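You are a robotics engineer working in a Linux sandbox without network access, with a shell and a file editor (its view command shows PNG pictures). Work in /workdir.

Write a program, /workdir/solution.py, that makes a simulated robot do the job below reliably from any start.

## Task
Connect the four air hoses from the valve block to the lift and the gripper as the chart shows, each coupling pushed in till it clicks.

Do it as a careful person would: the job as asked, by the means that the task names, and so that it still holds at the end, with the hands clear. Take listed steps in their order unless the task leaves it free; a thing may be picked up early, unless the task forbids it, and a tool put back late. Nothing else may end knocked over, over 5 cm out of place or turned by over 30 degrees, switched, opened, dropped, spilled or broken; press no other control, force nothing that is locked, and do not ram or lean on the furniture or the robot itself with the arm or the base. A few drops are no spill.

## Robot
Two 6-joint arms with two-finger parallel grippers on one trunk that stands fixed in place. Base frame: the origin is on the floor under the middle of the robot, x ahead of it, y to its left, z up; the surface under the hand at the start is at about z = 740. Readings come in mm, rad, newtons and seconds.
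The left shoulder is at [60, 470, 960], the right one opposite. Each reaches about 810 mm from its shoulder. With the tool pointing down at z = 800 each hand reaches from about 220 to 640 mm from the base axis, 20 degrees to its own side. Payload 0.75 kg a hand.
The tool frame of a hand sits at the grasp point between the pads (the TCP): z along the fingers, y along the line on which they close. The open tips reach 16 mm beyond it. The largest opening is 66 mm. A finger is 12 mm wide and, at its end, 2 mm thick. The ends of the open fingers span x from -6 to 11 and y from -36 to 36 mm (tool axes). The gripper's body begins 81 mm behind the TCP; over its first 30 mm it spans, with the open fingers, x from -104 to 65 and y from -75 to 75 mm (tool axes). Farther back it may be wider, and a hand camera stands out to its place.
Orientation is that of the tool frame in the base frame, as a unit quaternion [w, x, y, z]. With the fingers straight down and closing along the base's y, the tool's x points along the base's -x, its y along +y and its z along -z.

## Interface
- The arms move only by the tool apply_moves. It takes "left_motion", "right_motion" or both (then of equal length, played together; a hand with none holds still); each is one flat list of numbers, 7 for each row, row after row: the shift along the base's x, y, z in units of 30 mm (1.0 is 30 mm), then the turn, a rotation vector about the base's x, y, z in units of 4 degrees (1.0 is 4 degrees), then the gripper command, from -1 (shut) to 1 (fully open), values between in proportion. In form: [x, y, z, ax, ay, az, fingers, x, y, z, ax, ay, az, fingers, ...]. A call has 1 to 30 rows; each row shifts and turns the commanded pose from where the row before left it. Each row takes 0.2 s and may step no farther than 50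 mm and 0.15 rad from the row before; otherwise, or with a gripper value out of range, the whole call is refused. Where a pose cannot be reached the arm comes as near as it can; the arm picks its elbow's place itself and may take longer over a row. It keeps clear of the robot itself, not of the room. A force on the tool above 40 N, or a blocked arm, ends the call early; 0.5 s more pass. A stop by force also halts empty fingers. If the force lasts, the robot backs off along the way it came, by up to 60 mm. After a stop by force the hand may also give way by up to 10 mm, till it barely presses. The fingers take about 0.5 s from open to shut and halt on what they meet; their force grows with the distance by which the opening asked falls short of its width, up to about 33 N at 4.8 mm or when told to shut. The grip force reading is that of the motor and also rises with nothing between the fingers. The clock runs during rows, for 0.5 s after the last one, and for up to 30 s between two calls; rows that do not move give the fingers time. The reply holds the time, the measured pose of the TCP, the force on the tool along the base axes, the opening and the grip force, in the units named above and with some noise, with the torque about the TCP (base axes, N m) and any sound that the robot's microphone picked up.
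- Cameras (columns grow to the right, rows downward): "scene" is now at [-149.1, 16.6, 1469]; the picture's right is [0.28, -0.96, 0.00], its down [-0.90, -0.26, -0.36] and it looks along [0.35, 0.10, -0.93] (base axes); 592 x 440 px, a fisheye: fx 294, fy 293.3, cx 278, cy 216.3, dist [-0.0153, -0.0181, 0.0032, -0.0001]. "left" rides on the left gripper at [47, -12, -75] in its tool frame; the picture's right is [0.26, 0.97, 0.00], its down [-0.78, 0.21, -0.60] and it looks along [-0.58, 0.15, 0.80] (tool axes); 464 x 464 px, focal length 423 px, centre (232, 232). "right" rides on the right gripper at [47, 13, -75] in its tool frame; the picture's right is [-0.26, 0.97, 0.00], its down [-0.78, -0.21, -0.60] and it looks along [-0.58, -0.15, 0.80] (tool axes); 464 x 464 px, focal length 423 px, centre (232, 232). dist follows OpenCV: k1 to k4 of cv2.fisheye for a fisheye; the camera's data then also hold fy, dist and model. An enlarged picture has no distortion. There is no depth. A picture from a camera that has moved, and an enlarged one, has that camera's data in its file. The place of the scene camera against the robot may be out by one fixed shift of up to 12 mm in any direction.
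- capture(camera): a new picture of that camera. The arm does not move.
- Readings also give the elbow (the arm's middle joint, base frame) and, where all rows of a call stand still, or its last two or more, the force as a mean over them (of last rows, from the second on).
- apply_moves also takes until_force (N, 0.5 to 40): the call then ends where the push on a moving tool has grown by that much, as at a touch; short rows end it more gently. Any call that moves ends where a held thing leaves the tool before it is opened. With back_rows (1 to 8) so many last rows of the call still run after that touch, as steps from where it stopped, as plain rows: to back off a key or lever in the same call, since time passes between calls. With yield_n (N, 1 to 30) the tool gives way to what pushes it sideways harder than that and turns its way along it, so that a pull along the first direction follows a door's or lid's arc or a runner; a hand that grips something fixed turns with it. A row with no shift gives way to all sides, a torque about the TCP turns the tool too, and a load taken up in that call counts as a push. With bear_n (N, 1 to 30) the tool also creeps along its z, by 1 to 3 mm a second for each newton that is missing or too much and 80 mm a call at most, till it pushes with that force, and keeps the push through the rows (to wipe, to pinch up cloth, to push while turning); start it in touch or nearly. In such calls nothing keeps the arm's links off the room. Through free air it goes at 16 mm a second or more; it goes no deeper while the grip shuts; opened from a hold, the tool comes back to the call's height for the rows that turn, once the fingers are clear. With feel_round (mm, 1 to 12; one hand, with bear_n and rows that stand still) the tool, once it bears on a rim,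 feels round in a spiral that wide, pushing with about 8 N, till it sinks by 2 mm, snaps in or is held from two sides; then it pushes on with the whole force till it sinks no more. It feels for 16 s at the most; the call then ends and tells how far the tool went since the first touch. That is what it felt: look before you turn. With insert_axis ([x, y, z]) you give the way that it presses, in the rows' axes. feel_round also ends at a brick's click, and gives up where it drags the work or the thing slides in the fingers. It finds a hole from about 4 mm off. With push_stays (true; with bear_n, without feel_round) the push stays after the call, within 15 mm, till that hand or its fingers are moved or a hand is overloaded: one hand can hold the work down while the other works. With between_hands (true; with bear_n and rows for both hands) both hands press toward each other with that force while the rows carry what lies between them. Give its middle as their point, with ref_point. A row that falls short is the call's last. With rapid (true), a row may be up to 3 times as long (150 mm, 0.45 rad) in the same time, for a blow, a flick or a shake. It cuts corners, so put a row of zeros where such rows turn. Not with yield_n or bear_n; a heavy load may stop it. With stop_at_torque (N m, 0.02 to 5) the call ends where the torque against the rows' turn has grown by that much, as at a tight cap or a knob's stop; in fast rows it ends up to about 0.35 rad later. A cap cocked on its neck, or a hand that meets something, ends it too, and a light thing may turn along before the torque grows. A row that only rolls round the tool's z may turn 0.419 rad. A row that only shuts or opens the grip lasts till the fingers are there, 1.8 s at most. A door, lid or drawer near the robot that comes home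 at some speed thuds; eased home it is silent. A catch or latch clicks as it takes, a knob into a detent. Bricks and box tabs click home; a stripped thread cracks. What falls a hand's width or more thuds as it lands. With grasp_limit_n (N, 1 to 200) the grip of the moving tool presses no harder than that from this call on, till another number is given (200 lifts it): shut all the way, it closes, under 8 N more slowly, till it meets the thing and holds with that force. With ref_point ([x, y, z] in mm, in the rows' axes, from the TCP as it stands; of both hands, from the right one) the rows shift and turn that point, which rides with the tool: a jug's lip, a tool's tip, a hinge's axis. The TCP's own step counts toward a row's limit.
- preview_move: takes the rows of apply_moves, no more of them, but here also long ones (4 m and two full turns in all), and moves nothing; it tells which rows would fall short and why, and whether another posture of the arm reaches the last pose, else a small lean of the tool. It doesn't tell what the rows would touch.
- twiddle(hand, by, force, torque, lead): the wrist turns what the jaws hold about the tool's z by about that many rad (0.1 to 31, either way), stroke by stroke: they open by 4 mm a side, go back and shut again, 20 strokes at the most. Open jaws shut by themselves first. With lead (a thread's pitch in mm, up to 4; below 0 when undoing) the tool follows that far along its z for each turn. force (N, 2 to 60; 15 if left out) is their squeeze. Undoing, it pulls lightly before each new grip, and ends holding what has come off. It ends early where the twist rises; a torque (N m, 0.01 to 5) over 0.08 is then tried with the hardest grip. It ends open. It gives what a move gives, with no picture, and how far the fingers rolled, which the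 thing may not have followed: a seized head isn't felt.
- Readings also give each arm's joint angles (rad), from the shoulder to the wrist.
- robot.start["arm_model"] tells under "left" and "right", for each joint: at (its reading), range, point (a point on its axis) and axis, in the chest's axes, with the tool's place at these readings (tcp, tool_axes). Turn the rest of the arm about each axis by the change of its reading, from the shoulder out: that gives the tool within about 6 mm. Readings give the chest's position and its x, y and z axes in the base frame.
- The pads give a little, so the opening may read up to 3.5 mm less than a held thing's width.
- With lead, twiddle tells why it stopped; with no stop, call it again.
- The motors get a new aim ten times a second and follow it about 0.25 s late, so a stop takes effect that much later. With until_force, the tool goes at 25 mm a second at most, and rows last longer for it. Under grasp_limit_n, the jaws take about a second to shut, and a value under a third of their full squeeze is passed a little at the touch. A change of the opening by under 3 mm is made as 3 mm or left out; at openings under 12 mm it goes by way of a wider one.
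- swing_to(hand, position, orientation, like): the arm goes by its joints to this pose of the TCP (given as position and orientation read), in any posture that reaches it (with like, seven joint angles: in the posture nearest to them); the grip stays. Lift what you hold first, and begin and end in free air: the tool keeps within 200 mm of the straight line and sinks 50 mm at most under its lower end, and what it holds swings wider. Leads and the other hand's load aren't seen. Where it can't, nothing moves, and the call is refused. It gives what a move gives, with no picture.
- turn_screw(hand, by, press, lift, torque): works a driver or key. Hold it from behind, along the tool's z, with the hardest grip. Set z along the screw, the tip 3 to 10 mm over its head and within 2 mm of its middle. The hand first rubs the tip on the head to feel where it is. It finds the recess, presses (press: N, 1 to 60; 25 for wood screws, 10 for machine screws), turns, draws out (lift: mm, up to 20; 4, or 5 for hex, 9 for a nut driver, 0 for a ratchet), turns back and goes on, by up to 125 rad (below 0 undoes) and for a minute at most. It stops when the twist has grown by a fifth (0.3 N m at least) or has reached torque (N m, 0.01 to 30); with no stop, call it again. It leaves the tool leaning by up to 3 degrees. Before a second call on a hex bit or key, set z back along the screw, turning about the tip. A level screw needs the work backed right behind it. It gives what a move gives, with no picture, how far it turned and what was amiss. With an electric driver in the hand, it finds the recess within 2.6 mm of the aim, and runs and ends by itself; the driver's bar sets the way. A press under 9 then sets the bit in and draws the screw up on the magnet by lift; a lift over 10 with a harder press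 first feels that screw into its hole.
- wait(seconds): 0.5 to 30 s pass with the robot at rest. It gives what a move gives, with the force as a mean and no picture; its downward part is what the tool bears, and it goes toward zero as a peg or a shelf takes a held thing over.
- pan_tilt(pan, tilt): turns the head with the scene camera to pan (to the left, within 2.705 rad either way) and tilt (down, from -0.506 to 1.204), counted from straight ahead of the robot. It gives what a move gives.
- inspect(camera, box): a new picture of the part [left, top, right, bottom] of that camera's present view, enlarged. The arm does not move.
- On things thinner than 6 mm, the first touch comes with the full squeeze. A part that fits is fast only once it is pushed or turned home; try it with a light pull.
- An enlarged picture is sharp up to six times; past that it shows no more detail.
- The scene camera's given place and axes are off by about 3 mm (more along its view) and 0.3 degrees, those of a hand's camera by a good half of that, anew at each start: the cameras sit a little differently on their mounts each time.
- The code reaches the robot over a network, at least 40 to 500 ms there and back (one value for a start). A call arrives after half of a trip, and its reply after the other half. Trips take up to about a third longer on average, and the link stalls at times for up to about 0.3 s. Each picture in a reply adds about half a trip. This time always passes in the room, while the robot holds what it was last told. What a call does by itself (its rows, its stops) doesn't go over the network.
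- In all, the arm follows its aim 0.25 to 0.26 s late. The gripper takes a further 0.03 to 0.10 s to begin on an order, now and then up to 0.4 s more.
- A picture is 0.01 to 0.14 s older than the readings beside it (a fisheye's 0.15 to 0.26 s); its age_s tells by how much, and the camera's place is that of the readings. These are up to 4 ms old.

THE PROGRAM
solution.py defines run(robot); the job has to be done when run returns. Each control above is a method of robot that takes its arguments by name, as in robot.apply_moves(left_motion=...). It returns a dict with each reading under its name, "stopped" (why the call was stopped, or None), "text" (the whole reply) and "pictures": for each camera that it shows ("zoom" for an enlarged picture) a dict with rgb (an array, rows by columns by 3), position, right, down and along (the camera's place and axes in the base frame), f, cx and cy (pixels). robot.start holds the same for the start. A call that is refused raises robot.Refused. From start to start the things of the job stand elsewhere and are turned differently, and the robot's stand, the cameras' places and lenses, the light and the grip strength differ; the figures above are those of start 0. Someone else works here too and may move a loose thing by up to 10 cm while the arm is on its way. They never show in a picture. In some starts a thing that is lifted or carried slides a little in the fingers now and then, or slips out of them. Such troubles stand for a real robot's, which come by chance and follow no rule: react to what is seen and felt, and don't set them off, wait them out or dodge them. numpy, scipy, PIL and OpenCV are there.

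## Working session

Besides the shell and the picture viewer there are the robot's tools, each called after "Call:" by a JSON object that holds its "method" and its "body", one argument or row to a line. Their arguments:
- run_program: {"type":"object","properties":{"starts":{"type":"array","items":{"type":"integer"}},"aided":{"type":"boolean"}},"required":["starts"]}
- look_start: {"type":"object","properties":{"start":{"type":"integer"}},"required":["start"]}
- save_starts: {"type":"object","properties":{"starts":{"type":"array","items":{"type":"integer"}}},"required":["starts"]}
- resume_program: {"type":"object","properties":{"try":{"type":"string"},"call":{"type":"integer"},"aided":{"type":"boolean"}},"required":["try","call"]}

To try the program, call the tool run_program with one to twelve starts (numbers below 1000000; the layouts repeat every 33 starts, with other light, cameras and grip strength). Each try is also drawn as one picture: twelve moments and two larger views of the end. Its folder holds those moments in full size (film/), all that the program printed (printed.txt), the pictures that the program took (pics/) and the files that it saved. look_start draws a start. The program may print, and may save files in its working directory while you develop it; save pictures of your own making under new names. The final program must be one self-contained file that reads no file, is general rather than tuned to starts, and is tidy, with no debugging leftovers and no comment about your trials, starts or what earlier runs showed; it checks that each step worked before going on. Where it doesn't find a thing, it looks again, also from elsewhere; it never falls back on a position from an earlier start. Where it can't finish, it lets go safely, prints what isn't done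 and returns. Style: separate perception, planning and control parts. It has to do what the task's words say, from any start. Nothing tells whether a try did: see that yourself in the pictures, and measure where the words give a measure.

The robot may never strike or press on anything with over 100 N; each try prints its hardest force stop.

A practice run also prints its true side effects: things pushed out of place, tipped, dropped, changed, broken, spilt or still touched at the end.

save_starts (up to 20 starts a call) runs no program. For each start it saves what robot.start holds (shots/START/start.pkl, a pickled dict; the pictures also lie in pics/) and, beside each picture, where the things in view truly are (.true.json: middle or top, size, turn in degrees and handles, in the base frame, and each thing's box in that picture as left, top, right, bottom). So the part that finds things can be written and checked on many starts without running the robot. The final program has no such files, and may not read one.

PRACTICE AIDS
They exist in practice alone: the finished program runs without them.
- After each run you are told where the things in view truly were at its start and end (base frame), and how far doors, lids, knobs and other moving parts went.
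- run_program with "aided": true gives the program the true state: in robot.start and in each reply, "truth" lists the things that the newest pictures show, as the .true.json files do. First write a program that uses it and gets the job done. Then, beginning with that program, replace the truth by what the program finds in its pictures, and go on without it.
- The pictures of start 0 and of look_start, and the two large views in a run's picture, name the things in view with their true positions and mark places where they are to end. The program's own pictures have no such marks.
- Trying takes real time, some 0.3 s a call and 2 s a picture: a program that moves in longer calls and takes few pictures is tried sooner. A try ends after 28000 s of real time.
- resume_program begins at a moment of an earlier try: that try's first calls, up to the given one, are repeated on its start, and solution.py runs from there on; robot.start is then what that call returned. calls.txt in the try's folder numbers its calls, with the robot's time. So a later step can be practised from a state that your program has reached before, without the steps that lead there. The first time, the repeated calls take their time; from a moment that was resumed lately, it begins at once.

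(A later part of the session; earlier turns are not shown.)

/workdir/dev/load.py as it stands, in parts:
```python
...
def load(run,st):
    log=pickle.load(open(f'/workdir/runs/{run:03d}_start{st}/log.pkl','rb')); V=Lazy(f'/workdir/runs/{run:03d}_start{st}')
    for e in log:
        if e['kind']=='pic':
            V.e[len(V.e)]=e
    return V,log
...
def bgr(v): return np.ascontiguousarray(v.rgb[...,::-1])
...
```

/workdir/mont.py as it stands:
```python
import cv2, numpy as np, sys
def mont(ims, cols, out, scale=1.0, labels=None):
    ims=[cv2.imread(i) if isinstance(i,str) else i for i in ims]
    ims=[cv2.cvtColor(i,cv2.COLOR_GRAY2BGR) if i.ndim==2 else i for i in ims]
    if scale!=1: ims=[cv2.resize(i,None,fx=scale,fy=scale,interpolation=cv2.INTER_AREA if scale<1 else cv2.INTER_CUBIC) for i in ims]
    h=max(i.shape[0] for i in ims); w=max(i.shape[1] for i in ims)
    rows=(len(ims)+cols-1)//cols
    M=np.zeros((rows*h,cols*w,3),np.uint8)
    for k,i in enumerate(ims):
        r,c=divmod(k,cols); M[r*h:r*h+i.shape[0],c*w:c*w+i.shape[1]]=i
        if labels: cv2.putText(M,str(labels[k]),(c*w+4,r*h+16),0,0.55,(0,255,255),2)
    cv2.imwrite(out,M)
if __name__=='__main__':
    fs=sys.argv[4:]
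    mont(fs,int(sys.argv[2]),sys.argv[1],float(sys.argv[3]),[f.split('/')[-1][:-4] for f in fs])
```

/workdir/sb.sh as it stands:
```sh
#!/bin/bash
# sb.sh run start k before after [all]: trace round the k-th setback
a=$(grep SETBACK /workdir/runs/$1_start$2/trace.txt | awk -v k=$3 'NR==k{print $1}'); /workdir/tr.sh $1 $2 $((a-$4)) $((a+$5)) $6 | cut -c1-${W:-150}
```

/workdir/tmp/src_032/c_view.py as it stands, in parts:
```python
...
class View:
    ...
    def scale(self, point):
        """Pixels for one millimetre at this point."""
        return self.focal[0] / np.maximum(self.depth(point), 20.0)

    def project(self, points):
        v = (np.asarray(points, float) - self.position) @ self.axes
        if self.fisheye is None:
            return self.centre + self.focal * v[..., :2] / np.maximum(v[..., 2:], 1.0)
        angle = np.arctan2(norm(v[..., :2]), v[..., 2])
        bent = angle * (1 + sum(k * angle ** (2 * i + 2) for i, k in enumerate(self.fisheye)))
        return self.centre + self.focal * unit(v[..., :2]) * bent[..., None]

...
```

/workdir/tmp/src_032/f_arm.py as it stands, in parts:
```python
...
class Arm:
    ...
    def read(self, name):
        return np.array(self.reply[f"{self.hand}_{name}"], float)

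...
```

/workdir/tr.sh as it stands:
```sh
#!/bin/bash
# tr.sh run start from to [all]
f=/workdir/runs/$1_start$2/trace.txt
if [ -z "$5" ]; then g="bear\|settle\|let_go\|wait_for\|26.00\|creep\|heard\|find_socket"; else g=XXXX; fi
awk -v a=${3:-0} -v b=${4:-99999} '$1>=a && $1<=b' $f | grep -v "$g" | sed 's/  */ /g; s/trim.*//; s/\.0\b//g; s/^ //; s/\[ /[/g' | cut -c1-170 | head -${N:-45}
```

```bash
cd /workdir; sed -n 60,90p runs/032_start245/trace.txt | sed 's/  */ /g' | cut -c1-130; cat dev/mm.py; cat dev/load.py; python3 dev/mm.py 3 520 "[(32,245,[39,40,41,42,43,44])]"
```

```text
 108 260.3 p37 ! heard: snap
 108 260.3 p37 bear 20 d[ -0. -1.4 -13.9] rot[-1.1 0.4 -0.2] F[ 4. 5. 14.] gap11.0 clk2 
 109 261.9 p37 bear 15 d[ 0.2 -1.2 -14. ] rot[-1. 0.2 -0.1] F[-1. -0. 17.] gap11.0 clk2 
 110 263.6 p37 bear 1 d[ 0.2 -0.9 -14.1] rot[-0.3 -0. 0.1] F[-4. -3. 5.] gap11.0 clk2 
 111 263.6 p38 protrusion V37 red [ 487.8 -166.5 798.7] -> -0.23 
 111 263.6 p38 push_home right [ 487.8 -166.5 798.7] 0.97 -> True 
 111 263.6 p38 let_go right
 112 267.1 p38 grip right 26.00 -> 25.90 miss[-0.6 0.7 -0.4]
 114 282.8 p38 connect blue
 114 282.8 p38 pick_up 
 118 282.8 p42 search_bench (V39 V40 V41) 
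 122 294.8 p44 look_for left [362.6 171.2 749. ] 240 -> ((V42 V43) (C[362.3 171.9 748.6][-0.97 0.22 0.04] C[350.6 121.7 748. ][-0.
 122 294.8 p44 trace_hose (V42 V43) blue C[362.3 171.9 748.6][-0.97 0.22 0.04] 738.03 -> ..............xx.....................[nan
 122 294.8 p44 trace_hose (V42 V43) blue C[350.6 121.7 748. ][-0.97 0.23 0.03] 738.03 -> ....................xx...............[nan
 122 294.8 p44 take G(l in[-0.04 0.01 -1. ] t28 f1 o32 d6 c6.1 C[362.3 171.9 748.6][-0.97 0.22 0.04]) (V42 V43)
 127 309.7 p45 settle 2 miss[-0. 0.4 0.5] trim[-1.8 -3.2 -4.9 -1.8 3.5 -0.6] way[ 1. 1. 1. 1. -1. -1.]
 128 312.3 p45 creep left 7 -> None miss[ 0.7 -0.2 1.7]
 129 314.0 p45 grip left 0 -> 12.40 miss[0.9 0.6 1.4]
 130 318.6 p45 take_other_end left
 142 351.3 p50 wait_for_rest [330. 70. 957.] -> None 
 146 363.4 p52 look_for right [330. 70. 957.] 200 -> ((V50 V51) (C[325.5 64.5 966.7][-0.02 -0. -1. ])) 
 146 363.4 p52 trace_hose (V50 V51) blue C[325.5 64.5 966.7][-0.02 -0. -1. ] 738.03 -> .xxxxxxx.............................[nan n
 146 363.4 p52 take G(r in[ 0.71 0.71 -0.02] t35 f1 o32 d6 c5.4 C[325.5 64.5 966.7][-0.02 -0. -1. ]) (V50 V51)
 151 374.4 p53 settle 2 miss[-1.1 -0.3 0.8] trim[-1.9 -1.6 0.8 -2. 0.6 4. ] way[-1. 1. -1. 1. -1. -1.]
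 152 377.0 p53 creep right 7 -> None miss[ 1. -0.1 -0.7]
 153 378.6 p53 grip right 0 -> 11.90 miss[1.3 1.1 0.6]
 154 380.5 p53 spread_hands 
 156 385.1 p54 check_hold left -> C[ 4.4 -0.9 13.1][0.89 0. 0.47] tilt27.7 along1.4 tip[28.3 -0.8 25.7]
 157 385.1 p55 check_hold right -> C[ 5.2 -0.3 10.3][0.8 0.01 0.6 ] tilt36.6 along2.8 tip[26.9 -0. 26.4]
 157 385.1 p55 plug left (valve 2) -0.68
 162 403.0 p55 settle 3 miss[-1.4 0.6 -1.6] trim[ -2.5 -1.3 -1.5 8.3 -0.1 -13.9] way[ 1. 1. -1. -1. 1. 1.]
exec(open('/workdir/dev/load.py').read())
# mm.py cols size "[(run,st,[idx...]),...]" [zoom]
cols,size=int(sys.argv[1]),int(sys.argv[2]); ims=[];names=[]
for run,st,idx in eval(sys.argv[3]):
    V,log=load(run,st)
    for i in idx:
        if isinstance(i,str): im=cv2.imread(glob.glob(f'{V.d}/film/{i}_*')[0]); im=im[:440,76:516]
        else: im=bgr(V[i])
        ims.append(cv2.resize(im,(size,size),interpolation=cv2.INTER_AREA)); names.append(f'{st}/{i}')
mont(ims,cols,'/workdir/tmp/a.png',1,names)
import glob,pickle,sys
sys.path.insert(0,'/workdir')
from mont import mont
exec(''.join(open(f).read() for f in sorted(glob.glob('/workdir/src/*.py'))))
np.set_printoptions(precision=2, suppress=True, linewidth=200)
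S0=pickle.load(open('/workdir/shots/0/start.pkl','rb'))
kin={h:Kinematics(S0['arm_model'][h],np.array([0,0,960.])) for h in HANDS}
def load(run,st):
    log=pickle.load(open(f'/workdir/runs/{run:03d}_start{st}/log.pkl','rb')); V=Lazy(f'/workdir/runs/{run:03d}_start{st}')
    for e in log:
        if e['kind']=='pic':
            V.e[len(V.e)]=e
    return V,log
class Lazy:
    def __init__(s,d): s.d=d; s.e={}; s.c={}; s.files=sorted(glob.glob(d+'/pics/*.png'),key=lambda f:int(f.split('/')[-1].split('_')[0]))
    def __len__(s): return len(s.e)
    def __getitem__(s,i):
        if i not in s.c:
            e=s.e[i]; p=dict(e['pic'])
            if 'rgb' not in p: p['rgb']=np.ascontiguousarray(cv2.imread(s.files[i-len(s.e)])[...,::-1])
            v=View(e['c'],p); v.position,v.axes=e['pose']; v.e=e; s.c[i]=v
        return s.c[i]
def bgr(v): return np.ascontiguousarray(v.rgb[...,::-1])
def draw(im,v,c,k=1,col=(255,0,255),o=(0,0)):
    f=lambda X:np.int32(((v.project(X)+.5-o)*k-.5)*16)
    cv2.polylines(im,[cv2.convexHull(f(c.to_world(HEX_VERTICES)))],True,col,1,cv2.LINE_AA,4)
    cv2.polylines(im,[cv2.convexHull(f(np.vstack([c.circle(HEX_HALF,NIPPLE_RADIUS,16),c.circle(HEX_HALF+NIPPLE_LENGTH,NIPPLE_RADIUS,16)])))],True,(255,255,0),1,cv2.LINE_AA,4)
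    return im
def crop(v,c,size=300,mm=75,others=()):
    u=v.project(c.middle+3*c.axis); r=mm/2*v.scale(c.middle); o=u-r; k=size/2/r
    im=cv2.warpAffine(bgr(v),np.array([[k,0,(.5-o[0])*k-.5],[0,k,(.5-o[1])*k-.5]]),(size,size),flags=cv2.INTER_CUBIC); draw(im,v,c,k,o=o)
    for x in others: draw(im,v,x,k,(0,255,0),o)
    return im
def truec(t):
    h=(t['yaw']+90)*DEG; a=-turn_z(h)[:,0]
    return Coupling(np.array(t['centre'])-2.5*a,a)
def quat(q): return Rotation.from_quat(np.roll(q,-1)).as_matrix()
def commands(log):
    cmd={}
    for e in log:
        if e['kind']=='swing_to': cmd[e['kw']['hand']]=(np.array(e['kw']['position']),quat(e['kw']['orientation']))
        if e['kind']=='apply_moves':
            for h in HANDS:
                if h+'_motion' in e['kw']:
                    Q=[]
                    for r in np.reshape(e['kw'][h+'_motion'],(-1,7)):
                        cmd[h]=(cmd[h][0]+30*r[:3],turn(r[3:6]*4*DEG)@cmd[h][1]); Q.append(kin[h].solve(*cmd[h],-9))
                    yield e,h,Q
```

```bash
cd /workdir; cat > dev/vv.py <<'E'
exec(open('/workdir/dev/load.py').read())
# vv.py cols size "[(run,st,[idx..])]" : crop round the valve block
cols,size=int(sys.argv[1]),int(sys.argv[2]); ims=[];names=[]
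import re
for run,st,idx in eval(sys.argv[3]):
    V,log=load(run,st)
    t=open(V.d+'/trace.txt').read()
    P=np.array([np.array(m.split(),float) for m in re.findall(r'protrusion V\d+ \w+ \[(.*?)\]',t)])
    c=np.r_[P[:,0].max()-40,(P[:,1].max()+P[:,1].min())/2,800]
    if idx is None: idx=[int(m) for m in re.findall(r'search_bench +\(V(\d+)',t)][1:]
    for i in idx:
        v=V[i]; u=v.project(c); r=190*v.scale(c); o=u-r; k=size/2/r
        ims.append(cv2.warpAffine(bgr(v),np.array([[k,0,(.5-o[0])*k-.5],[0,k,(.5-o[1])*k-.5]]),(size,size),flags=cv2.INTER_CUBIC)); names.append(f'{st}/{i}')
mont(ims,cols,'/workdir/tmp/a.png',1,names)
E
python3 dev/vv.py 3 500 "[(32,245,[39]),(32,239,None),(32,261,None)]"
```

```text
(no output)
```

View /workdir/tmp/a.png

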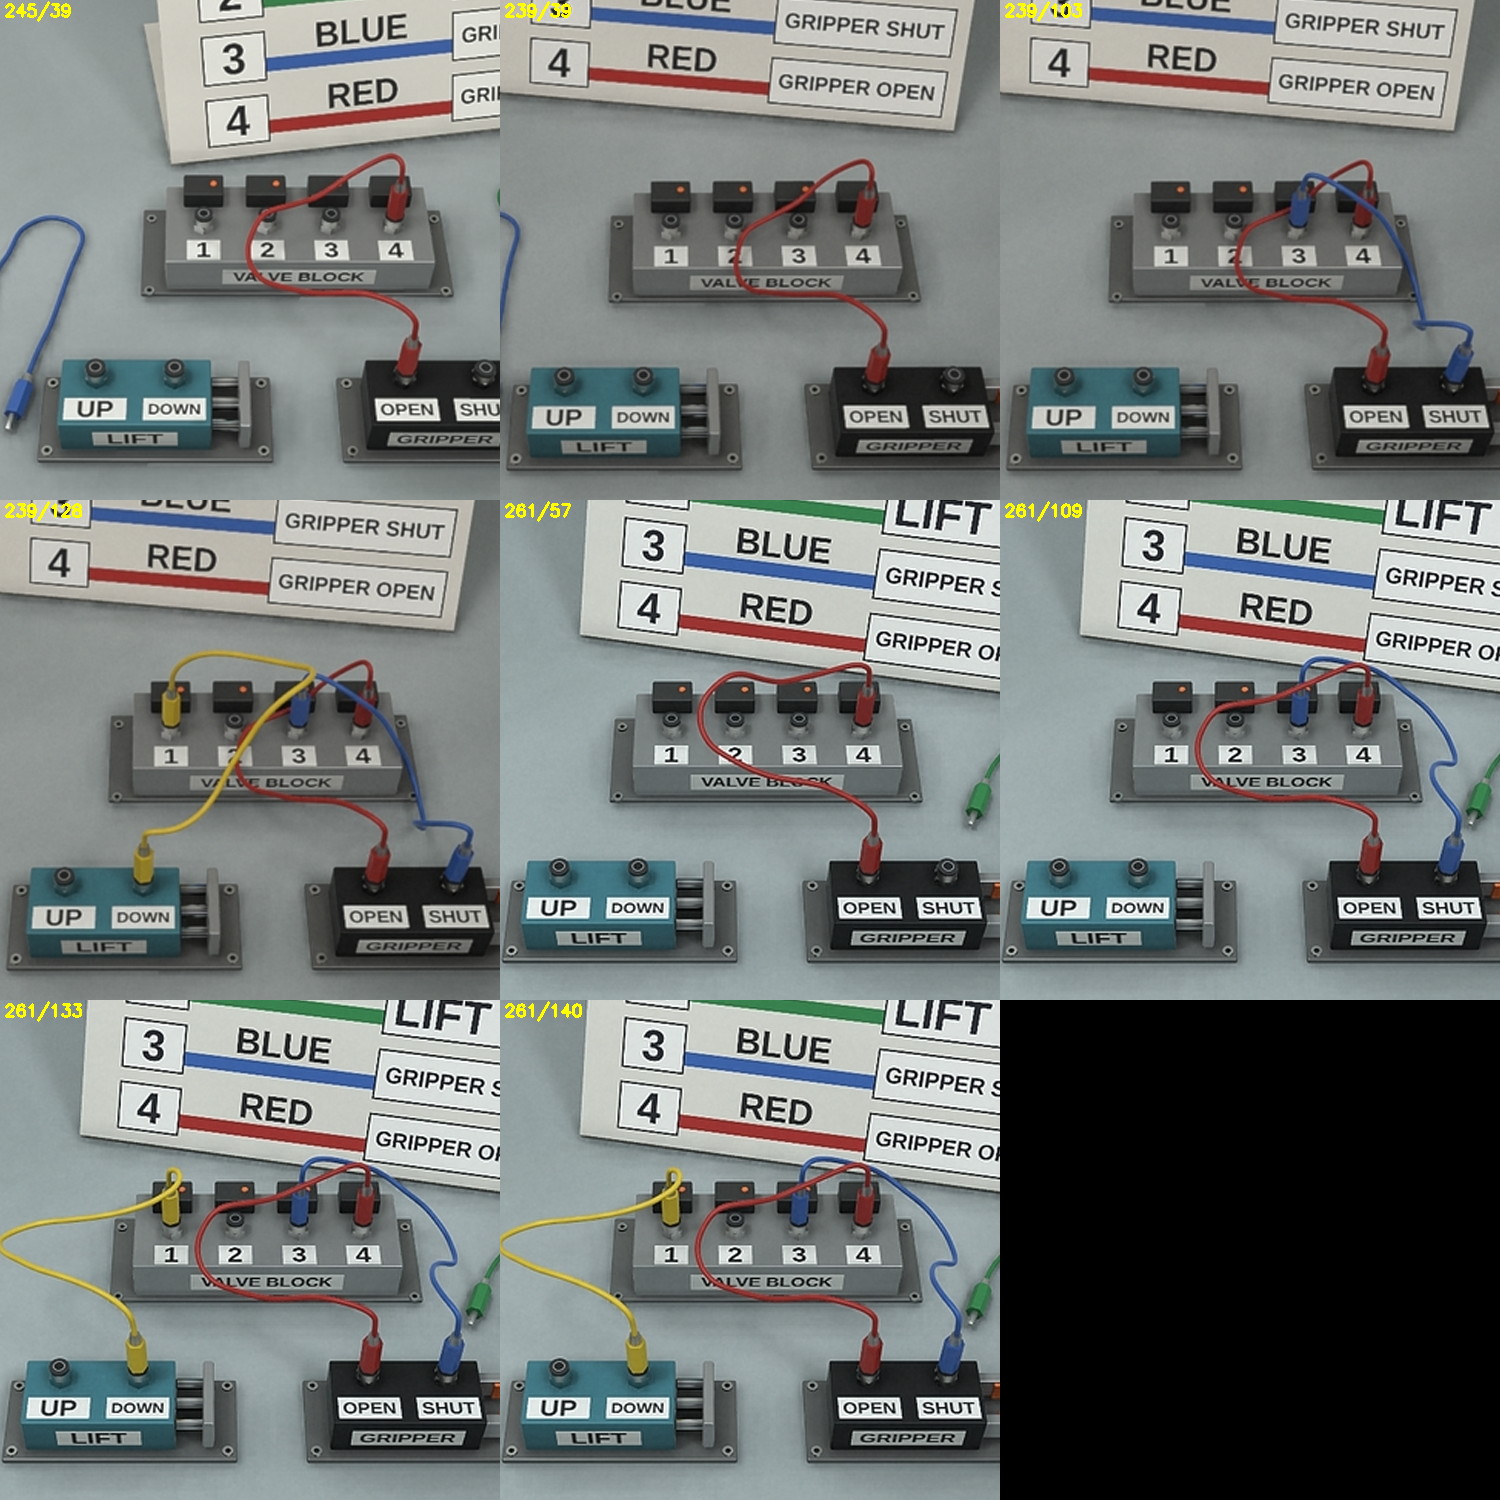

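```bash
cd /workdir; cat > dev/fall.py <<'E'
exec(open('/workdir/dev/load.py').read())
import re
ims=[];names=[]; size=250
for d in sorted(sum((glob.glob(f'/workdir/runs/{a}_start*') for a in sys.argv[1:]),[])):
    run,st=int(d.split('/')[-1][:3]),int(d.split('start')[-1])
    V,log=load(run,st); t=open(d+'/trace.txt').read()
    P=np.array([np.array(m.split(),float) for m in re.findall(r'protrusion V\d+ \w+ \[(.*?)\]',t)])
    c=np.r_[P[:,0].max()-40,(P[:,1].max()+P[:,1].min())/2,800]
    col=None; plugs=[]; pend=None
    for l in t.splitlines():
        if m:=re.search(r'connect +(\w+)',l):
            if col in('red','yellow') and plugs: pend=col[0]+' '+' '.join(plugs[-2:])
            col=m[1]; plugs=[]
        if m:=re.search(r' plug +(\w+) \((\w+) (\d)\)',l):
            s=m[1][0].upper()+m[2][0]
            if not plugs or plugs[-1]!=s: plugs.append(s)
        if pend and (m:=re.search(r'search_bench +\(V(\d+)',l)):
            v=V[int(m[1])]; u=v.project(c); r=190*v.scale(c); o=u-r; k=size/2/r
            im=cv2.warpAffine(bgr(v),np.array([[2*k,0,(.5-o[0])*2*k-.5],[0,2*k,(.5-o[1])*2*k-.5]]),(2*size,2*size),flags=cv2.INTER_CUBIC)
            ims.append(cv2.resize(im,(size,size),interpolation=cv2.INTER_AREA)[40:]); names.append(f'{st} {pend}'); pend=None
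o=sorted(range(len(names)),key=lambda i:names[i][4:])
mont([ims[i] for i in o],7,'/workdir/tmp/a.png',1,[names[i] for i in o])
E
python3 dev/fall.py 027 032
```

```text
(no output)
```

View /workdir/tmp/a.png

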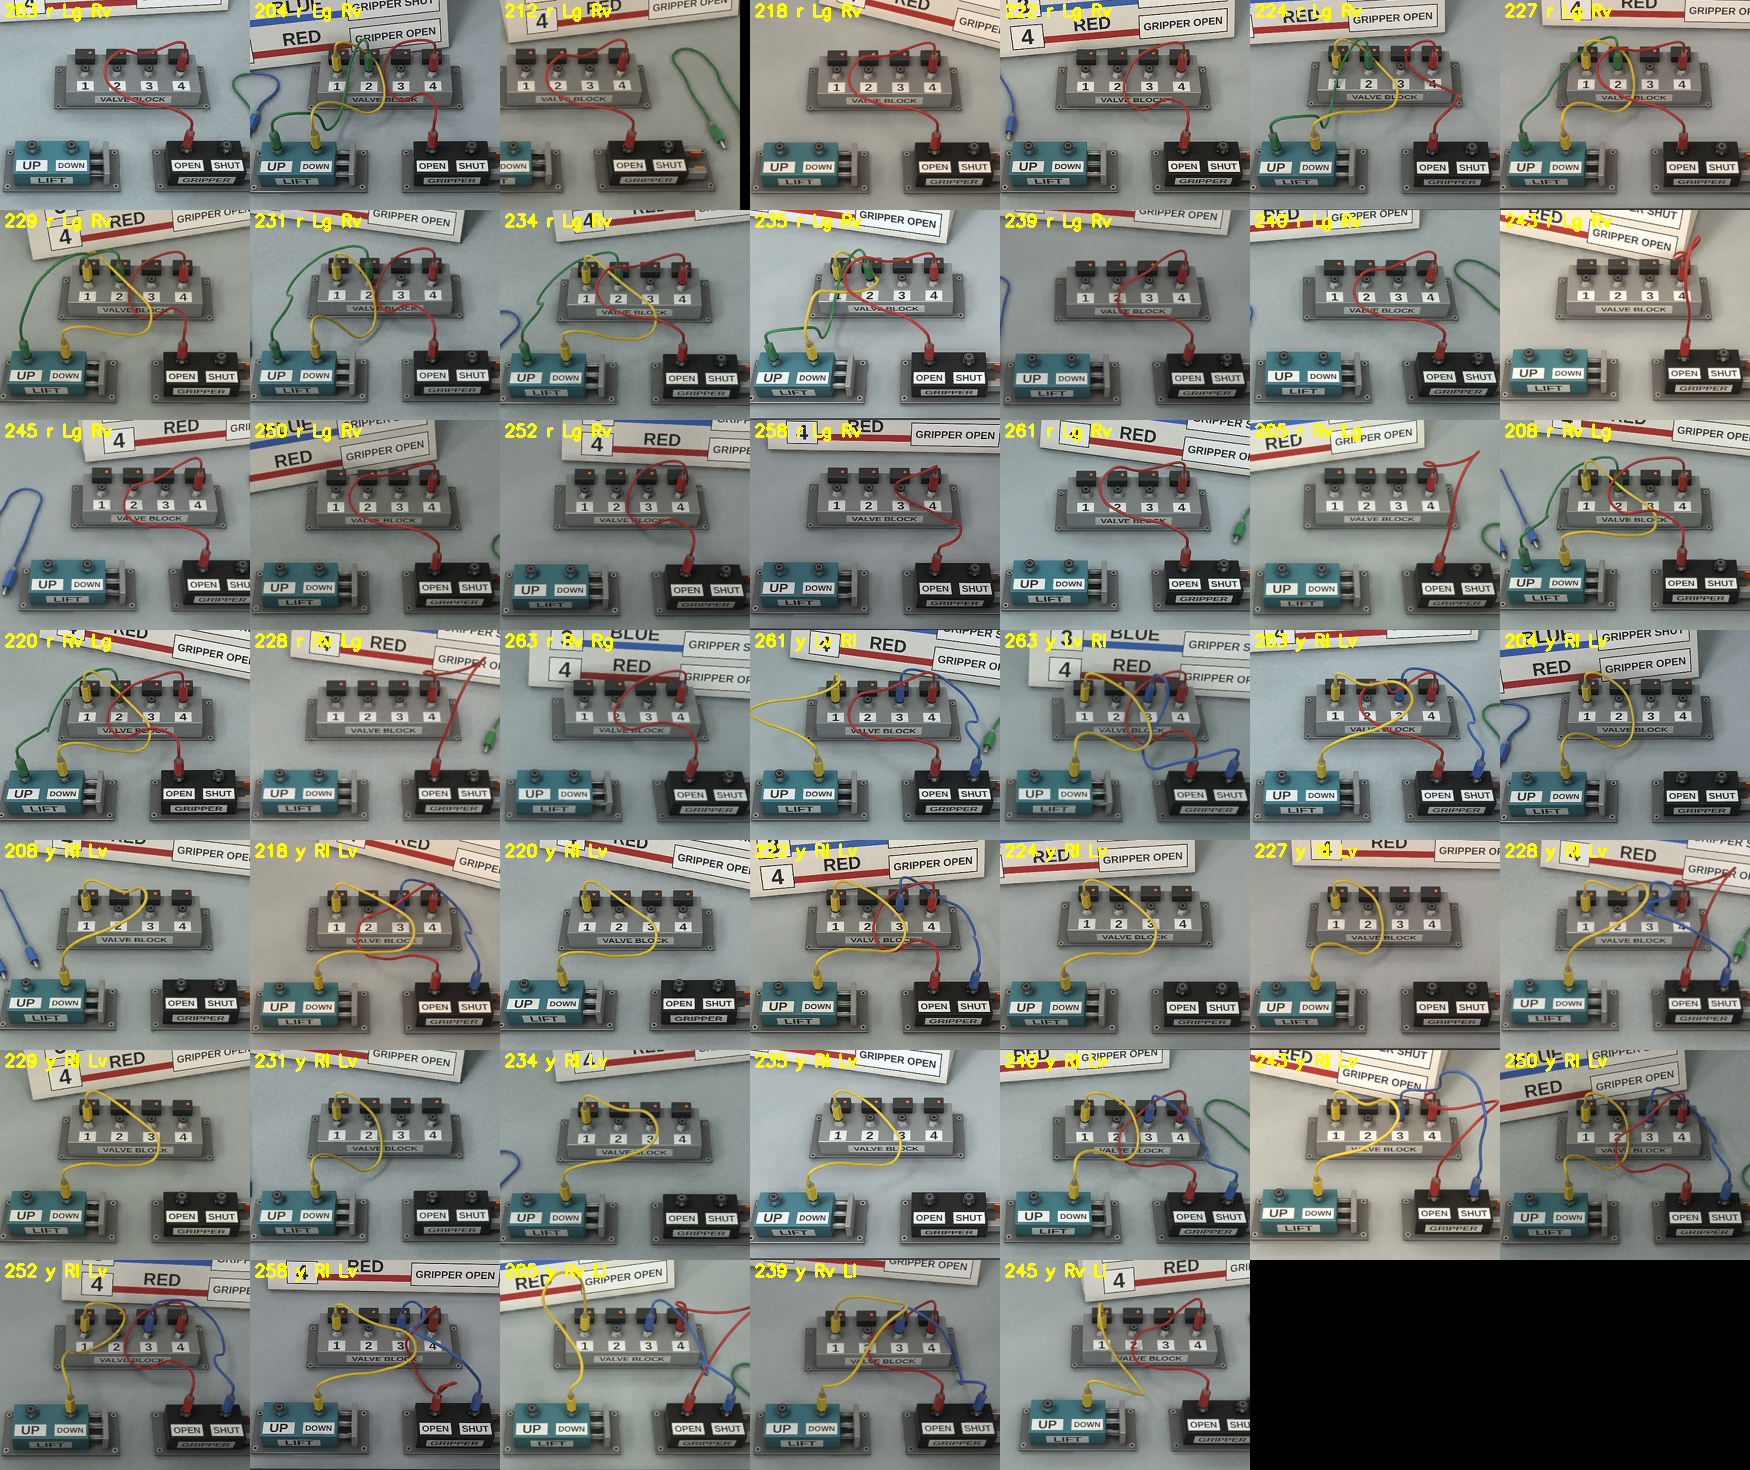

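```bash
cd /workdir; grep -n "SETBACK\| plug \|take_other\|connect" runs/032_start234/trace.txt | sed 's/  */ /g' | sed -n 14,50p; W=150 N=14 ./sb.sh 032 234 1 5 0 all;  W=150 N=14 ./sb.sh 032 234 2 5 0 all; W=150 N=14 ./sb.sh 032 234 4 5 0 all
```

```text
255: 343 775.1 p99 take_other_end left
266: 367 837.9 p107 plug left (valve 2) -0.24
272: 375 855.1 p110 SETBACK the coupling has shifted in the fingers
276: 379 861.2 p112 plug left (valve 2) -0.24
282: 386 873.8 p115 SETBACK the coupling has shifted in the fingers
286: 390 879.9 p117 plug left (valve 2) -0.24
292: 398 894.8 p120 SETBACK the coupling has shifted in the fingers
296: 402 901.0 p122 plug left (valve 2) -0.24
302: 410 915.9 p125 SETBACK the coupling has shifted in the fingers
306: 414 921.9 p127 plug left (valve 2) -0.24
312: 422 936.9 p130 SETBACK the coupling has shifted in the fingers
316: 426 943.0 p132 plug left (valve 2) -0.24
322: 434 957.9 p135 SETBACK the coupling has shifted in the fingers
326: 438 964.0 p137 plug left (valve 2) -0.24
332: 446 979.0 p140 SETBACK the coupling has shifted in the fingers
336: 450 985.1 p142 plug left (valve 2) -0.24
394: 509 1098.0 p152 plug right (gripper 1) 1.43
371 851.8 p107 settle 2 miss[-0.3 -0.7 0.6] 
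372 851.8 p108 check_hold left -> C[2.8 1.9 14.8][0.84 -0.01 0.54] tilt32.9 along2.1 tip[25.5 1.7 29.4]
373 851.8 p109 find_socket V108 [483.7 -14.1 794.3] -> ([483.5 -13.4 795. ] ) [-0.2 0.8 0.7]
374 855.1 p109 settle 1 miss[-1.2 -0.2 -0.8] 
375 855.1 p110 check_hold left -> C[-5.8 5. 27. ][0.83 -0. 0.56] tilt33.9 along2.4 tip[16.6 4.9 42.1]
375 855.1 p110 SETBACK the coupling has shifted in the fingers
375 855.1 p110 recover 
382 870.5 p112 settle 1 miss[-1.3 0.5 -1.5] 
383 870.5 p113 check_hold left -> C[2.8 1.9 14.7][0.84 -0.01 0.55] tilt33.2 along2.1 tip[25.4 1.7 29.4]
384 870.5 p114 find_socket V113 [483.7 -14.1 794.3] -> ([486.5 -11.2 789.3] ) [2.8 3. -4.9]
385 873.8 p114 settle 1 miss[-0.8 -0.1 -0.6] 
386 873.8 p115 check_hold left -> C[-4.8 4.5 25.8][0.84 -0.01 0.54] tilt32.9 along2.5 tip[17.9 4.4 40.4]
386 873.8 p115 SETBACK the coupling has shifted in the fingers
386 873.8 p115 recover 
406 912.6 p122 settle 2 miss[-0.2 0.3 0.5] 
407 912.6 p123 check_hold left -> C[2.8 1.9 14.6][0.84 -0.01 0.55] tilt33.2 along2.2 tip[25.4 1.7 29.4]
408 912.6 p124 find_socket V123 [483.7 -14.1 794.3] -> ([483.5 -13.5 794.9] ) [-0.2 0.6 0.7]
409 915.9 p124 settle 1 miss[-1.2 -1.5 0.6] 
410 915.9 p125 check_hold left -> C[-4.7 4.5 25.5][0.83 -0.01 0.55] tilt33.5 along2.5 tip[17.8 4.4 40.4]
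410 915.9 p125 SETBACK the coupling has shifted in the fingers
410 915.9 p125 recover 
```

```bash
cd /workdir; grep -n " plug " runs/032_start261/trace.txt | sed 's/  */ /g' | head -5; awk '/ plug /{k++} k==3' runs/032_start261/trace.txt | grep "check_hold\|find_socket\|bear 8\|feel_for\|protr" | sed 's/  */ /g' | cut -c1-110 | head -48; sed -n 1,60p src/b_parts.py
```

```text
24: 71 161.1 p31 plug left (gripper 0) -1.49
47: 97 222.3 p35 plug right (valve 3) 1.00
206: 277 569.0 p73 plug left (valve 2) -1.19
358: 435 855.0 p97 plug right (gripper 1) 1.27
451: 542 1077.6 p123 plug left (valve 0) -1.18
 281 581.2 p74 check_hold left -> C[ 4.2 0.9 15. ][ 0.83 -0. 0.56] tilt33.8 along0.8 tip[26.7 0.9 30. ]
 282 581.2 p75 find_socket V74 [532.6 -63.5 796.4] -> ([532.2 -63.2 797.4] ) [-0.3 0.2 1. ]
 288 593.8 p75 bear 8 d[-0.5 -1.7 -0.9] rot[-0.4 -0. -0.1] F[-1. 2. 10.] gap11.0 clk2 
 290 596.9 p75 feel_for_bore False
 294 603.0 p76 check_hold left -> C[ 4.6 0.9 14.6][ 0.79 -0. 0.62] tilt38.2 along0.8 tip[25.8 0.9 31.3]
 295 603.0 p77 find_socket V76 [532.6 -63.5 796.4] -> ([532.6 -63.9 797.3] ) [ 0. -0.4 0.9]
 303 620.4 p77 bear 8 d[ 0.7 0.8 -1.4] rot[-0. -0. 0.5] F[ 0. -1. 10.] gap11.0 clk2 
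 305 623.4 p77 feel_for_bore False
 309 629.5 p78 check_hold left -> C[ 4.6 0.9 14.9][0.75 0. 0.66] tilt41.1 along0.7 tip[24.9 0.9 32.6]
 310 629.5 p79 find_socket V78 [532.6 -63.5 796.4] -> ([532.2 -63.5 797.2] ) [-0.3 -0. 0.8]
 316 642.4 p79 bear 8 d[-0.3 -1.2 -0.8] rot[-0.3 0.1 0.2] F[ 2. -2. 10.] gap11.0 clk2 
 318 645.5 p79 feel_for_bore False
 322 651.6 p80 check_hold left -> C[ 4.6 0.9 15. ][ 0.75 -0. 0.66] tilt41.1 along0.6 tip[24.9 0.8 32.7]
 323 651.6 p81 find_socket V80 [532.6 -63.5 796.4] -> ([532.5 -63.6 797.1] ) [-0.1 -0.1 0.7]
 331 669.0 p81 bear 8 d[ 0.1 1.6 -1. ] rot[-0.1 0.3 0. ] F[ 2. -2. 13.] gap11.0 clk2 
 333 672.0 p81 feel_for_bore False
 338 680.5 p82 check_hold left -> C[ 4.6 0.9 14.8][ 0.75 -0. 0.66] tilt41.3 along0.7 tip[24.9 0.9 32.6]
 339 680.5 p83 find_socket V82 [532.6 -63.5 796.4] -> ([532.4 -63.8 796.8] ) [-0.2 -0.4 0.4]
 347 697.9 p83 bear 8 d[ 0.4 0.5 -0.6] rot[-0.3 0. 0.3] F[ 6. -7. 10.] gap11.0 clk2 
 349 700.9 p83 feel_for_bore False
 353 707.0 p84 check_hold left -> C[ 4.6 0.9 15. ][ 0.75 -0. 0.66] tilt41.2 along0.6 tip[24.9 0.8 32.8]
 354 707.0 p85 find_socket V84 [532.6 -63.5 796.4] -> ([532.5 -63.9 797.1] ) [-0. -0.4 0.7]
 358 715.1 p85 bear 8 d[-0.1 0.4 -0.7] rot[-0.1 0. -0.1] F[-1. -0. 11.] gap11.0 clk2 
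 360 718.2 p85 feel_for_bore False
 364 724.3 p86 check_hold left -> C[ 4.6 0.9 14.9][ 0.75 -0. 0.66] tilt41.5 along0.7 tip[24.8 0.8 32.7]
 365 724.3 p87 find_socket V86 [532.6 -63.5 796.4] -> ([532.5 -64.1 796.8] ) [-0. -0.6 0.4]
 369 732.3 p87 bear 8 d[ 0.7 0.1 -0.5] rot[-0.2 -0.2 0.1] F[ 6. -6. 10.] gap11.0 clk2 
 371 735.4 p87 feel_for_bore False
 375 741.5 p88 check_hold left -> C[ 4.6 0.9 15. ][ 0.75 -0. 0.66] tilt41.2 along0.6 tip[24.9 0.8 32.8]
 376 741.5 p89 find_socket V88 [532.6 -63.5 796.4] -> ([532.5 -63.9 797. ] ) [-0.1 -0.4 0.7]
 382 754.2 p89 bear 8 d[ 0.2 0.7 -1.4] rot[-0.3 0.1 0.3] F[ 3. -4. 8.] gap11.0 clk2 
 384 757.2 p89 feel_for_bore False
 390 767.9 p90 check_hold left -> C[ 4.4 1. 15.6][0.7 0. 0.71] tilt45.6 along0.4 tip[23.3 1. 34.8]
 391 767.9 p91 find_socket V90 [532.6 -63.5 796.4] -> ([532.6 -63.7 796.8] ) [ 0.1 -0.3 0.4]
 397 780.6 p91 bear 8 d[-0.1 -0.2 -0.8] rot[-0.3 0.3 0.2] F[ 0. -1. 8.] gap11.0 clk2 
 399 783.6 p91 feel_for_bore False
 403 789.8 p92 check_hold left -> C[ 4.5 0.9 15.4][ 0.69 -0. 0.72] tilt46.1 along0.4 tip[23.2 0.8 34.9]
 404 789.8 p93 find_socket V92 [532.6 -63.5 796.4] -> ([532.5 -63.5 796.9] ) [-0.1 -0.1 0.6]
 408 797.8 p93 bear 8 d[-1.4 0.4 -0.9] rot[-0.1 0.7 -0.1] F[-4. 3. 12.] gap11.0 clk2 
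 410 800.8 p93 feel_for_bore False
 415 809.3 p94 check_hold left -> C[ 4.5 0.9 15.3][ 0.69 -0. 0.72] tilt46.2 along0.5 tip[23.2 0.9 34.8]
 416 809.3 p95 find_socket V94 [532.6 -63.5 796.4] -> ([532.8 -64. 796.8] ) [ 0.2 -0.5 0.4]
 424 826.6 p95 bear 8 d[ 0.1 -0.4 -7.1] rot[ 0.1 0. -0.1] F[ 1. -1. 7.] gap11.0 clk2 
 424 826.6 p95 feel_for_bore True
 431 835.7 p96 protrusion V95 blue [532.5 -63.8 797. ] -> -0.98 
 435 855.0 p97 check_hold right -> C[ 3.1 0.6 10.1][0.84 0. 0.55] tilt33.1 along4.4 tip[25.7 0.6 24.9]


# ======================================================================================
# The parts of the job
# ======================================================================================

BENCH_Z = 740.0                     # nominal; refined by the calibration
BLOCK_HEIGHT = 40.3                 # bench to the labels on a block's top
SOCKET_HEIGHT = 16.0
RING_RADIUS = 3.85                  # the bright ring round a socket's bore
HEX_RADIUS, HEX_HALF = 7.0, 14.0    # a coupling's coloured body
NIPPLE_RADIUS, NIPPLE_LENGTH = 3.0, 13.0
FERRULE_RADIUS, FERRULE_LENGTH = 4.5, 8.0
TAIL_LENGTH = HEX_HALF + FERRULE_LENGTH
HEX_VERTICES = np.array([[end, HEX_RADIUS * math.cos(k * np.pi / 3), HEX_RADIUS * math.sin(k * np.pi / 3)]
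                         for end in (HEX_HALF, -HEX_HALF) for k in range(6)])
HOSE_LENGTH, HOSE_RADIUS, HOSE_BEND = 363.0, 3.0, 30.0
HANDY_LEAD, LONGEST_LEAD = 35.0, 215.0      # how far behind a coupling its hose is gripped
HUES = {"red": 2.0, "yellow": 49.0, "green": 131.0, "blue": 222.0}
HUE_WIDTHS = {"red": 8.0, "yellow": 12.0, "green": 20.0, "blue": 14.0}
PURITIES = {"red": 0.24, "yellow": 0.27, "green": 0.16, "blue": 0.22}     # least saturation

# A block's frame lies in the middle of its row of port labels, x toward the sockets.
BLOCK_SHAPES = {
    "valve": dict(ports=(75, 25, -25, -75), label=(10, 13), socket_x=24.1, name_x=-12.1, name_half=60,
                  boxes=[(-12, 66, -104, 104, 0), (-19, 75, -125, 125, -33), (44, 66, -92, 92, 20)]),
    "lift": dict(ports=(28, -28), label=(9, 22), socket_x=25.0, name_x=-13.3, name_half=30,
                 boxes=[(-13, 41, -84, 54, 0), (-22, 51, -100, 71, -33)]),
    "gripper": dict(ports=(28, -28), label=(9, 22), socket_x=25.0, name_x=-13.3, name_half=40,
                    boxes=[(-13, 41, -54, 54, 0), (-8, 36, -86, -54, -8), (-22, 51, -100, 71, -33)]),
}

Box = namedtuple("Box", "middle axes half")


def rectangle(middle, up, left):
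    """Corners as a reader sees them: top left, top right, bottom right, bottom left."""
    middle, up, left = (np.array(v, float) for v in (middle, up, left))
    return np.array([middle + up + left, middle + up - left, middle - up - left, middle - up + left])


class Block:
    """The valve block, the lift or the gripper, screwed to the bench."""

    def __init__(self, kind, origin, yaw):
        self.kind, self.shape = kind, BLOCK_SHAPES[kind]
        self.origin, self.yaw = np.array(origin, float), yaw

    def to_world(self, points):
        return np.asarray(points, float) @ turn_z(self.yaw).T + self.origin

    def labels(self):
        """Corners of the port labels and, last, of the name plate on the front."""
        s = self.shape
        tops = [rectangle([0, y, 0], [s["label"][0], 0, 0], [0, s["label"][1], 0]) for y in s["ports"]]
        return self.to_world(tops + [rectangle([s["name_x"], 0, -18.3], [0, 0, 9.1], [0, s["name_half"], 0])])

    def sockets(self):
        return self.to_world([[self.shape["socket_x"], y, SOCKET_HEIGHT] for y in self.shape["ports"]])
```

```bash
cd /workdir; cat > dev/bias.py <<'E'
import re,sys,glob,numpy as np
arr=lambda s:np.array(s.split(),float)
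ALL=[]
for f in sorted(sum((glob.glob(f'/workdir/runs/{a}*/trace.txt') for a in sys.argv[1:]),[])):
    out={'left':'','right':''}; st=f.split('/')[-2][9:]
    NUD=[(0, 0), (0, 0), (0, 0), (1.4, 0), (-1.4, 0), (0, 1.1), (0, -1.1), (0, 0), (2.8, 0), (-2.8, 0),(1.2, 1.2), (-1.2, -1.2), (1.2, -1.2), (-1.2, 1.2), (4.2, 0), (-4.2, 0)]
    for l in open(f):
        l=re.sub(" +"," ",l)
        if m:=re.search(r' plug (\w+) \((\w+) (\d)\) (\S+)',l): hand=m[1]; h=float(m[4]); k=-1; R=np.array([[np.cos(h),np.sin(h)],[-np.sin(h),np.cos(h)]])
        if 'feel_begin' in l: k+=1; D=[]
        if m:=re.search(r'bear (\S+) d\[(.*?)\]',l): D.append(arr(m[2]))
        if 'feel_for_bore' in l: ALL.append((st,hand,*(R@D[0][:2]+NUD[k]),l.split()[-1]=='True'))
        if 'push_home' in l and 'True' in l:
            d=R@D[-1][:2]+NUD[k]; out[hand]+=f" {k}({d[0]:+.1f},{d[1]:+.1f})"
    print(st,'L',out['left'],' R',out['right'])
import pickle; pickle.dump(ALL,open('/workdir/tmp/all.pkl','wb'))
E
python3 dev/bias.py 027 032; grep -n "def fit_held" -A48 src/d_hoses.py; grep -n "def find_socket" -A40 src/*.py | cut -d- -f3- ; python3 dev/mm.py 4 380 "[(32,234,[107,108,109,113]),(32,261,[73,74,83,84])]"
```

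```text
203 L  3(+3.4,+0.5) 3(+2.3,+0.9) 0(+2.7,+1.1) 3(+3.6,+0.8)  R  0(-1.3,-0.3) 0(-0.5,-0.5) 0(+0.2,+0.1) 0(+1.4,-0.3)
204 L  0(+1.1,+0.6) 0(+0.6,+0.3) 0(+0.8,+0.3) 2(+2.1,+0.0)  R  0(-0.4,-1.4) 0(+0.5,-0.3) 1(+0.2,-1.3) 1(+0.2,-1.4)
205 L  0(+1.2,+0.0) 0(+2.3,+0.3) 0(+0.1,+0.4) 0(+2.5,+0.5)  R  0(+1.4,+1.2) 0(+0.9,+1.4) 0(-3.8,+1.0) 0(+0.8,+0.5)
208 L  0(+1.6,-0.1) 0(+0.9,+0.1) 1(+0.4,-0.3) 0(+3.1,-1.8)  R  1(-0.2,-0.7) 0(+1.0,-0.7) 0(-0.1,-1.2) 0(-0.5,-0.9)
212 L  1(+2.7,-0.1) 0(+2.8,+0.1)  R  0(-0.6,+0.5) 0(+0.4,+0.6)
218 L  0(+1.3,+1.0) 0(+1.9,+0.6) 0(+0.6,+0.8) 0(+1.8,+0.9)  R  0(+1.8,-1.4) 0(+1.0,-1.9) 0(+0.5,-2.2) 2(-0.2,-0.1)
220 L  0(+1.5,+0.4) 2(+1.2,+1.0) 0(+1.7,+0.2) 0(+1.3,-0.2)  R  0(-1.9,-0.6) 1(-0.2,-1.2) 2(-0.1,-0.8) 0(-0.2,-0.7)
222 L  0(+0.6,+0.1) 0(+1.4,+0.4) 0(+1.3,-0.2) 0(+1.4,+0.4)  R  0(-0.5,-1.1) 0(+0.4,-2.2) 0(-1.2,-2.1) 1(+0.7,-0.4)
224 L  0(+0.8,-0.4) 2(+3.0,-0.5) 1(+1.6,-0.8) 0(+0.9,-0.3)  R  0(+1.3,-0.5) 2(+1.2,+0.3) 0(+0.6,+0.0) 3(+2.2,-0.7)
227 L  0(+1.6,+0.1) 1(+1.3,+0.5) 0(+0.9,-0.0) 0(+2.8,-0.5)  R  0(+0.2,+1.3) 0(-0.3,+0.6) 0(-0.1,+1.1) 0(+1.2,+1.3)
228 L  2(+2.6,+1.5) 0(+0.8,+1.1) 0(+2.3,+1.6) 0(+2.3,+1.1)  R  0(-1.0,+0.2) 0(-1.7,+0.6) 1(+0.1,+0.5) 1(-0.9,+0.5) 0(-0.1,+0.4) 0(-1.5,+0.3)
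229 L  0(+1.8,+0.2) 0(+0.5,+0.6) 0(+1.1,+0.1) 0(+0.8,-0.2)  R  0(-1.1,-1.1) 0(+0.7,-0.6) 0(+0.1,-1.4) 0(-0.9,-1.3)
231 L  0(+1.8,-0.5) 0(+1.7,+0.2) 0(+1.5,-0.6) 0(+0.5,-0.0)  R  0(+1.4,+0.3) 1(+0.1,+0.4) 0(+0.6,+0.2) 0(+0.7,+0.2)
234 L  0(+1.7,+1.3) 0(+2.3,+1.4) 1(+1.0,+1.4) 1(+1.5,+0.5)  R  0(+1.1,+0.8) 2(-0.5,+0.6) 0(+0.3,+0.4) 1(+0.6,+1.1)
235 L  0(+0.3,+0.6) 0(+0.2,+0.3) 0(-1.0,+0.4) 0(+1.7,+0.1)  R  1(-0.2,-1.8) 1(+2.4,-1.0) 1(-0.3,-1.0) 0(-0.2,-1.4)
239 L  0(+0.3,-0.7) 2(-2.2,-0.6) 1(+2.2,-0.4) 0(+0.7,-0.3)  R  0(-0.9,-0.3) 0(-0.3,-0.7) 0(+0.0,-0.3) 0(+1.0,-0.5)
240 L  0(+0.3,+0.4) 0(+1.2,+0.4) 0(+0.8,+0.4)  R  0(+0.3,-1.0) 0(-0.3,-1.7) 0(-0.5,+0.6) 0(-0.1,-1.6) 0(-0.6,+0.1)
243 L  0(+1.9,-0.1) 0(+0.5,+0.1) 0(+1.5,+0.5) 0(+1.8,+0.2)  R  0(+2.0,-2.1) 1(+0.9,-1.7) 0(+2.3,-0.9) 2(+0.2,-0.4)
245 L  0(+0.9,+0.5) 1(+2.0,+0.4) 0(+1.2,+0.6)  R  0(-0.6,-0.7) 1(+0.3,-0.3) 0(+0.6,-0.6)
250 L  0(+2.1,-0.4) 1(+1.3,-0.8) 0(+1.9,-0.3) 0(+0.3,-0.4)  R  0(+0.4,+0.6) 0(+1.4,-0.0) 0(+1.7,-0.0) 0(-0.3,+0.5)
252 L  0(+3.0,-0.4) 0(+2.2,+0.1) 0(+2.6,+0.2) 8(+4.2,-0.4)  R  0(+2.0,-1.2) 2(+1.0,-2.0) 1(+1.6,-2.3) 2(-0.4,-0.8)
258 L  3(+2.8,+0.8) 2(+3.3,+0.3) 1(+2.6,+0.8) 0(+2.8,+0.9)  R  0(-1.2,-0.4) 0(-1.2,-0.3) 0(-1.9,+0.2) 1(-0.8,+0.2)
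261 L  0(+0.9,+1.6) 10(+0.6,+1.0) 0(+1.3,+0.7) 3(+3.2,+1.7)  R  9(-2.5,+0.8) 4(-2.0,+0.7) 0(-0.5,+0.2) 1(-0.5,-0.5)
263 L  0(+1.3,-0.3) 0(+1.6,-0.4)  R  0(+0.7,+0.3) 0(+1.0,+0.1) 0(+0.4,+0.7) 1(-1.7,-0.7) 1(-0.2,+0.5) 1(-0.6,+0.4)
276:def fit_held(view, colour, held, tool):
277-    """The pose, in the tool's frame, of the coupling between the fingers; or None."""
278-    def fit(tilt, roll, freedom, reaches):
279-        guess = held.nudged(np.r_[0, 0, 0, roll * held.axis + [0, tilt, 0]] * DEG)
280-        loosely = near_to(guess, 3.0, freedom)
281-
282-        def prior(coupling):
283-            c = coupling.seen_from(*tool)
284-            return np.r_[loosely(c), c.middle[1] / 1.5, c.axis[1] / 0.01]
285-
286-        coupling = fit_coupling([view], colour, guess.moved(*tool), prior, reaches)
287-        return agreement(view, colour, coupling) - 0.005 * abs(tilt), coupling.seen_from(*tool)
288-
289-    rough = [(tilt, roll, 0.03, (8, 4, 2, 1, 0.5)) for tilt in (0, 12, -12) for roll in (0, 20, -20)]
290-    fine = [(tilt, 0, 0.15, (1, 0.5, 0.3, 0.3)) for tilt in (4, -4)]
291-    for trials in (rough, fine):
292-        score, held = max((fit(*trial) for trial in trials), key=lambda result: result[0])
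293-    return held if score > 0.25 else None
294-
295-
296-def protrusion(view, colour, mouth):
297-    """How far the coupling in a socket stands proud of it; None if none is seen there."""
298-    def prior(coupling):
299-        return np.r_[(coupling.along(HEX_HALF) - mouth)[:2] / 0.3, coupling.axis[:2] / 0.02]
300-
301-    fits = [fit_coupling([view], colour, Coupling(mouth + (HEX_HALF + height) * UP, -UP, direction(roll * DEG)), prior)
302-            for height in (0, 4, 8) for roll in (0, 30)]
303-    best = max(fits, key=lambda coupling: agreement(view, colour, coupling))
304-    return best.middle[2] - mouth[2] - HEX_HALF if support(view, colour, best) > 0.3 else None
305-
306-
307-def find_socket(view, expected):
308-    """The middle of a socket's mouth, from the place and size of its bright ring; and how clearly it shows (0 to 1)."""
309-    image = np.log(view.whiteness() + 8)
310-    image[[0, -1]] = image[:, [0, -1]] = np.nan
311-    angles = np.linspace(0, 2 * np.pi, 32, endpoint=False)
312-    circle = np.c_[np.cos(angles), np.sin(angles), np.zeros(32)]
313-    ray = unit(expected - view.position)
314-    sideways = unit(np.cross(ray, UP))
315-    frame = np.array([sideways, np.cross(ray, sideways), ray])
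316-    best = expected
317-    for across, count, along in ((5.0, 51, [0]), (0.4, 9, np.arange(-5, 5.1, 1)), (0.1, 5, np.arange(-1, 1.1, 0.25))):
318-        spread = np.linspace(-across, across, count)
319-        middles = best + np.array(list(itertools.product(spread, spread, along))) @ frame
320-        inner, ring, outer = (sample(image, view.project(middles[:, None] + radius * circle))
321-                              for radius in (RING_RADIUS - 0.7, RING_RADIUS, RING_RADIUS + 0.7))
322-        contrasts = np.nan_to_num(np.tanh(2 * (ring - [inner, outer])))
323-        score = np.mean(contrasts.mean(axis=0) + contrasts.min(axis=0), axis=1)
324-        best = middles[score.argmax()]
src/d_hoses.py:307:def find_socket(view, expected):
    """The middle of a socket's mouth, from the place and size of its bright ring; and how clearly it shows (0 to 1)."""
    image = np.log(view.whiteness() + 8)
    image[[0, -1]] = image[:, [0, -1]] = np.nan
    angles = np.linspace(0, 2 * np.pi, 32, endpoint=False)
    circle = np.c_[np.cos(angles), np.sin(angles), np.zeros(32)]
    ray = unit(expected - view.position)
    sideways = unit(np.cross(ray, UP))
    frame = np.array([sideways, np.cross(ray, sideways), ray])
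    best = expected
    for across, count, along in ((5.0, 51, [0]), (0.4, 9, np.arange(-5, 5.1, 1)), (0.1, 5, np.arange(-1, 1.1, 0.25))):
        spread = np.linspace(-across, across, count)
        middles = best + np.array(list(itertools.product(spread, spread, along))) @ frame
        inner, ring, outer = (sample(image, view.project(middles[:, None] + radius * circle))
                              for radius in (RING_RADIUS - 0.7, RING_RADIUS, RING_RADIUS + 0.7))
        contrasts = np.nan_to_num(np.tanh(2 * (ring - [inner, outer])))
        score = np.mean(contrasts.mean(axis=0) + contrasts.min(axis=0), axis=1)
        best = middles[score.argmax()]
    return best, max(score.max(), 0) / 2


# ======================================================================================
# Perception: the chart
# ======================================================================================

def find_chart(view, bench):
    """The chart and the colours of its rows from the top down, found by its four bars; or None."""
    bars = []
    for colour in HUES:
        count, labels, stats, _ = cv2.connectedComponentsWithStats(colour_mask(view, colour))
        for i in 1 + np.argsort(-stats[1:, cv2.CC_STAT_AREA])[:6]:
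            pixels = np.argwhere(labels == i)[:, ::-1].astype(float)
            if len(pixels) < 150:
                break
            spread, axes = np.linalg.eigh(np.cov(pixels.T))
            width, length = np.sqrt(12 * np.abs(spread))
            if 9 * width < length < 26 * width and len(pixels) > 0.88 * width * length:
                ends = pixels.mean(axis=0) + np.outer([-0.5, 0.5], length * axes[:, 1])
                bars.append((colour, sorted(ends, key=lambda end: -heading_of(view.rays(end)))))
                break
    if len(bars) < len(HUES):
```

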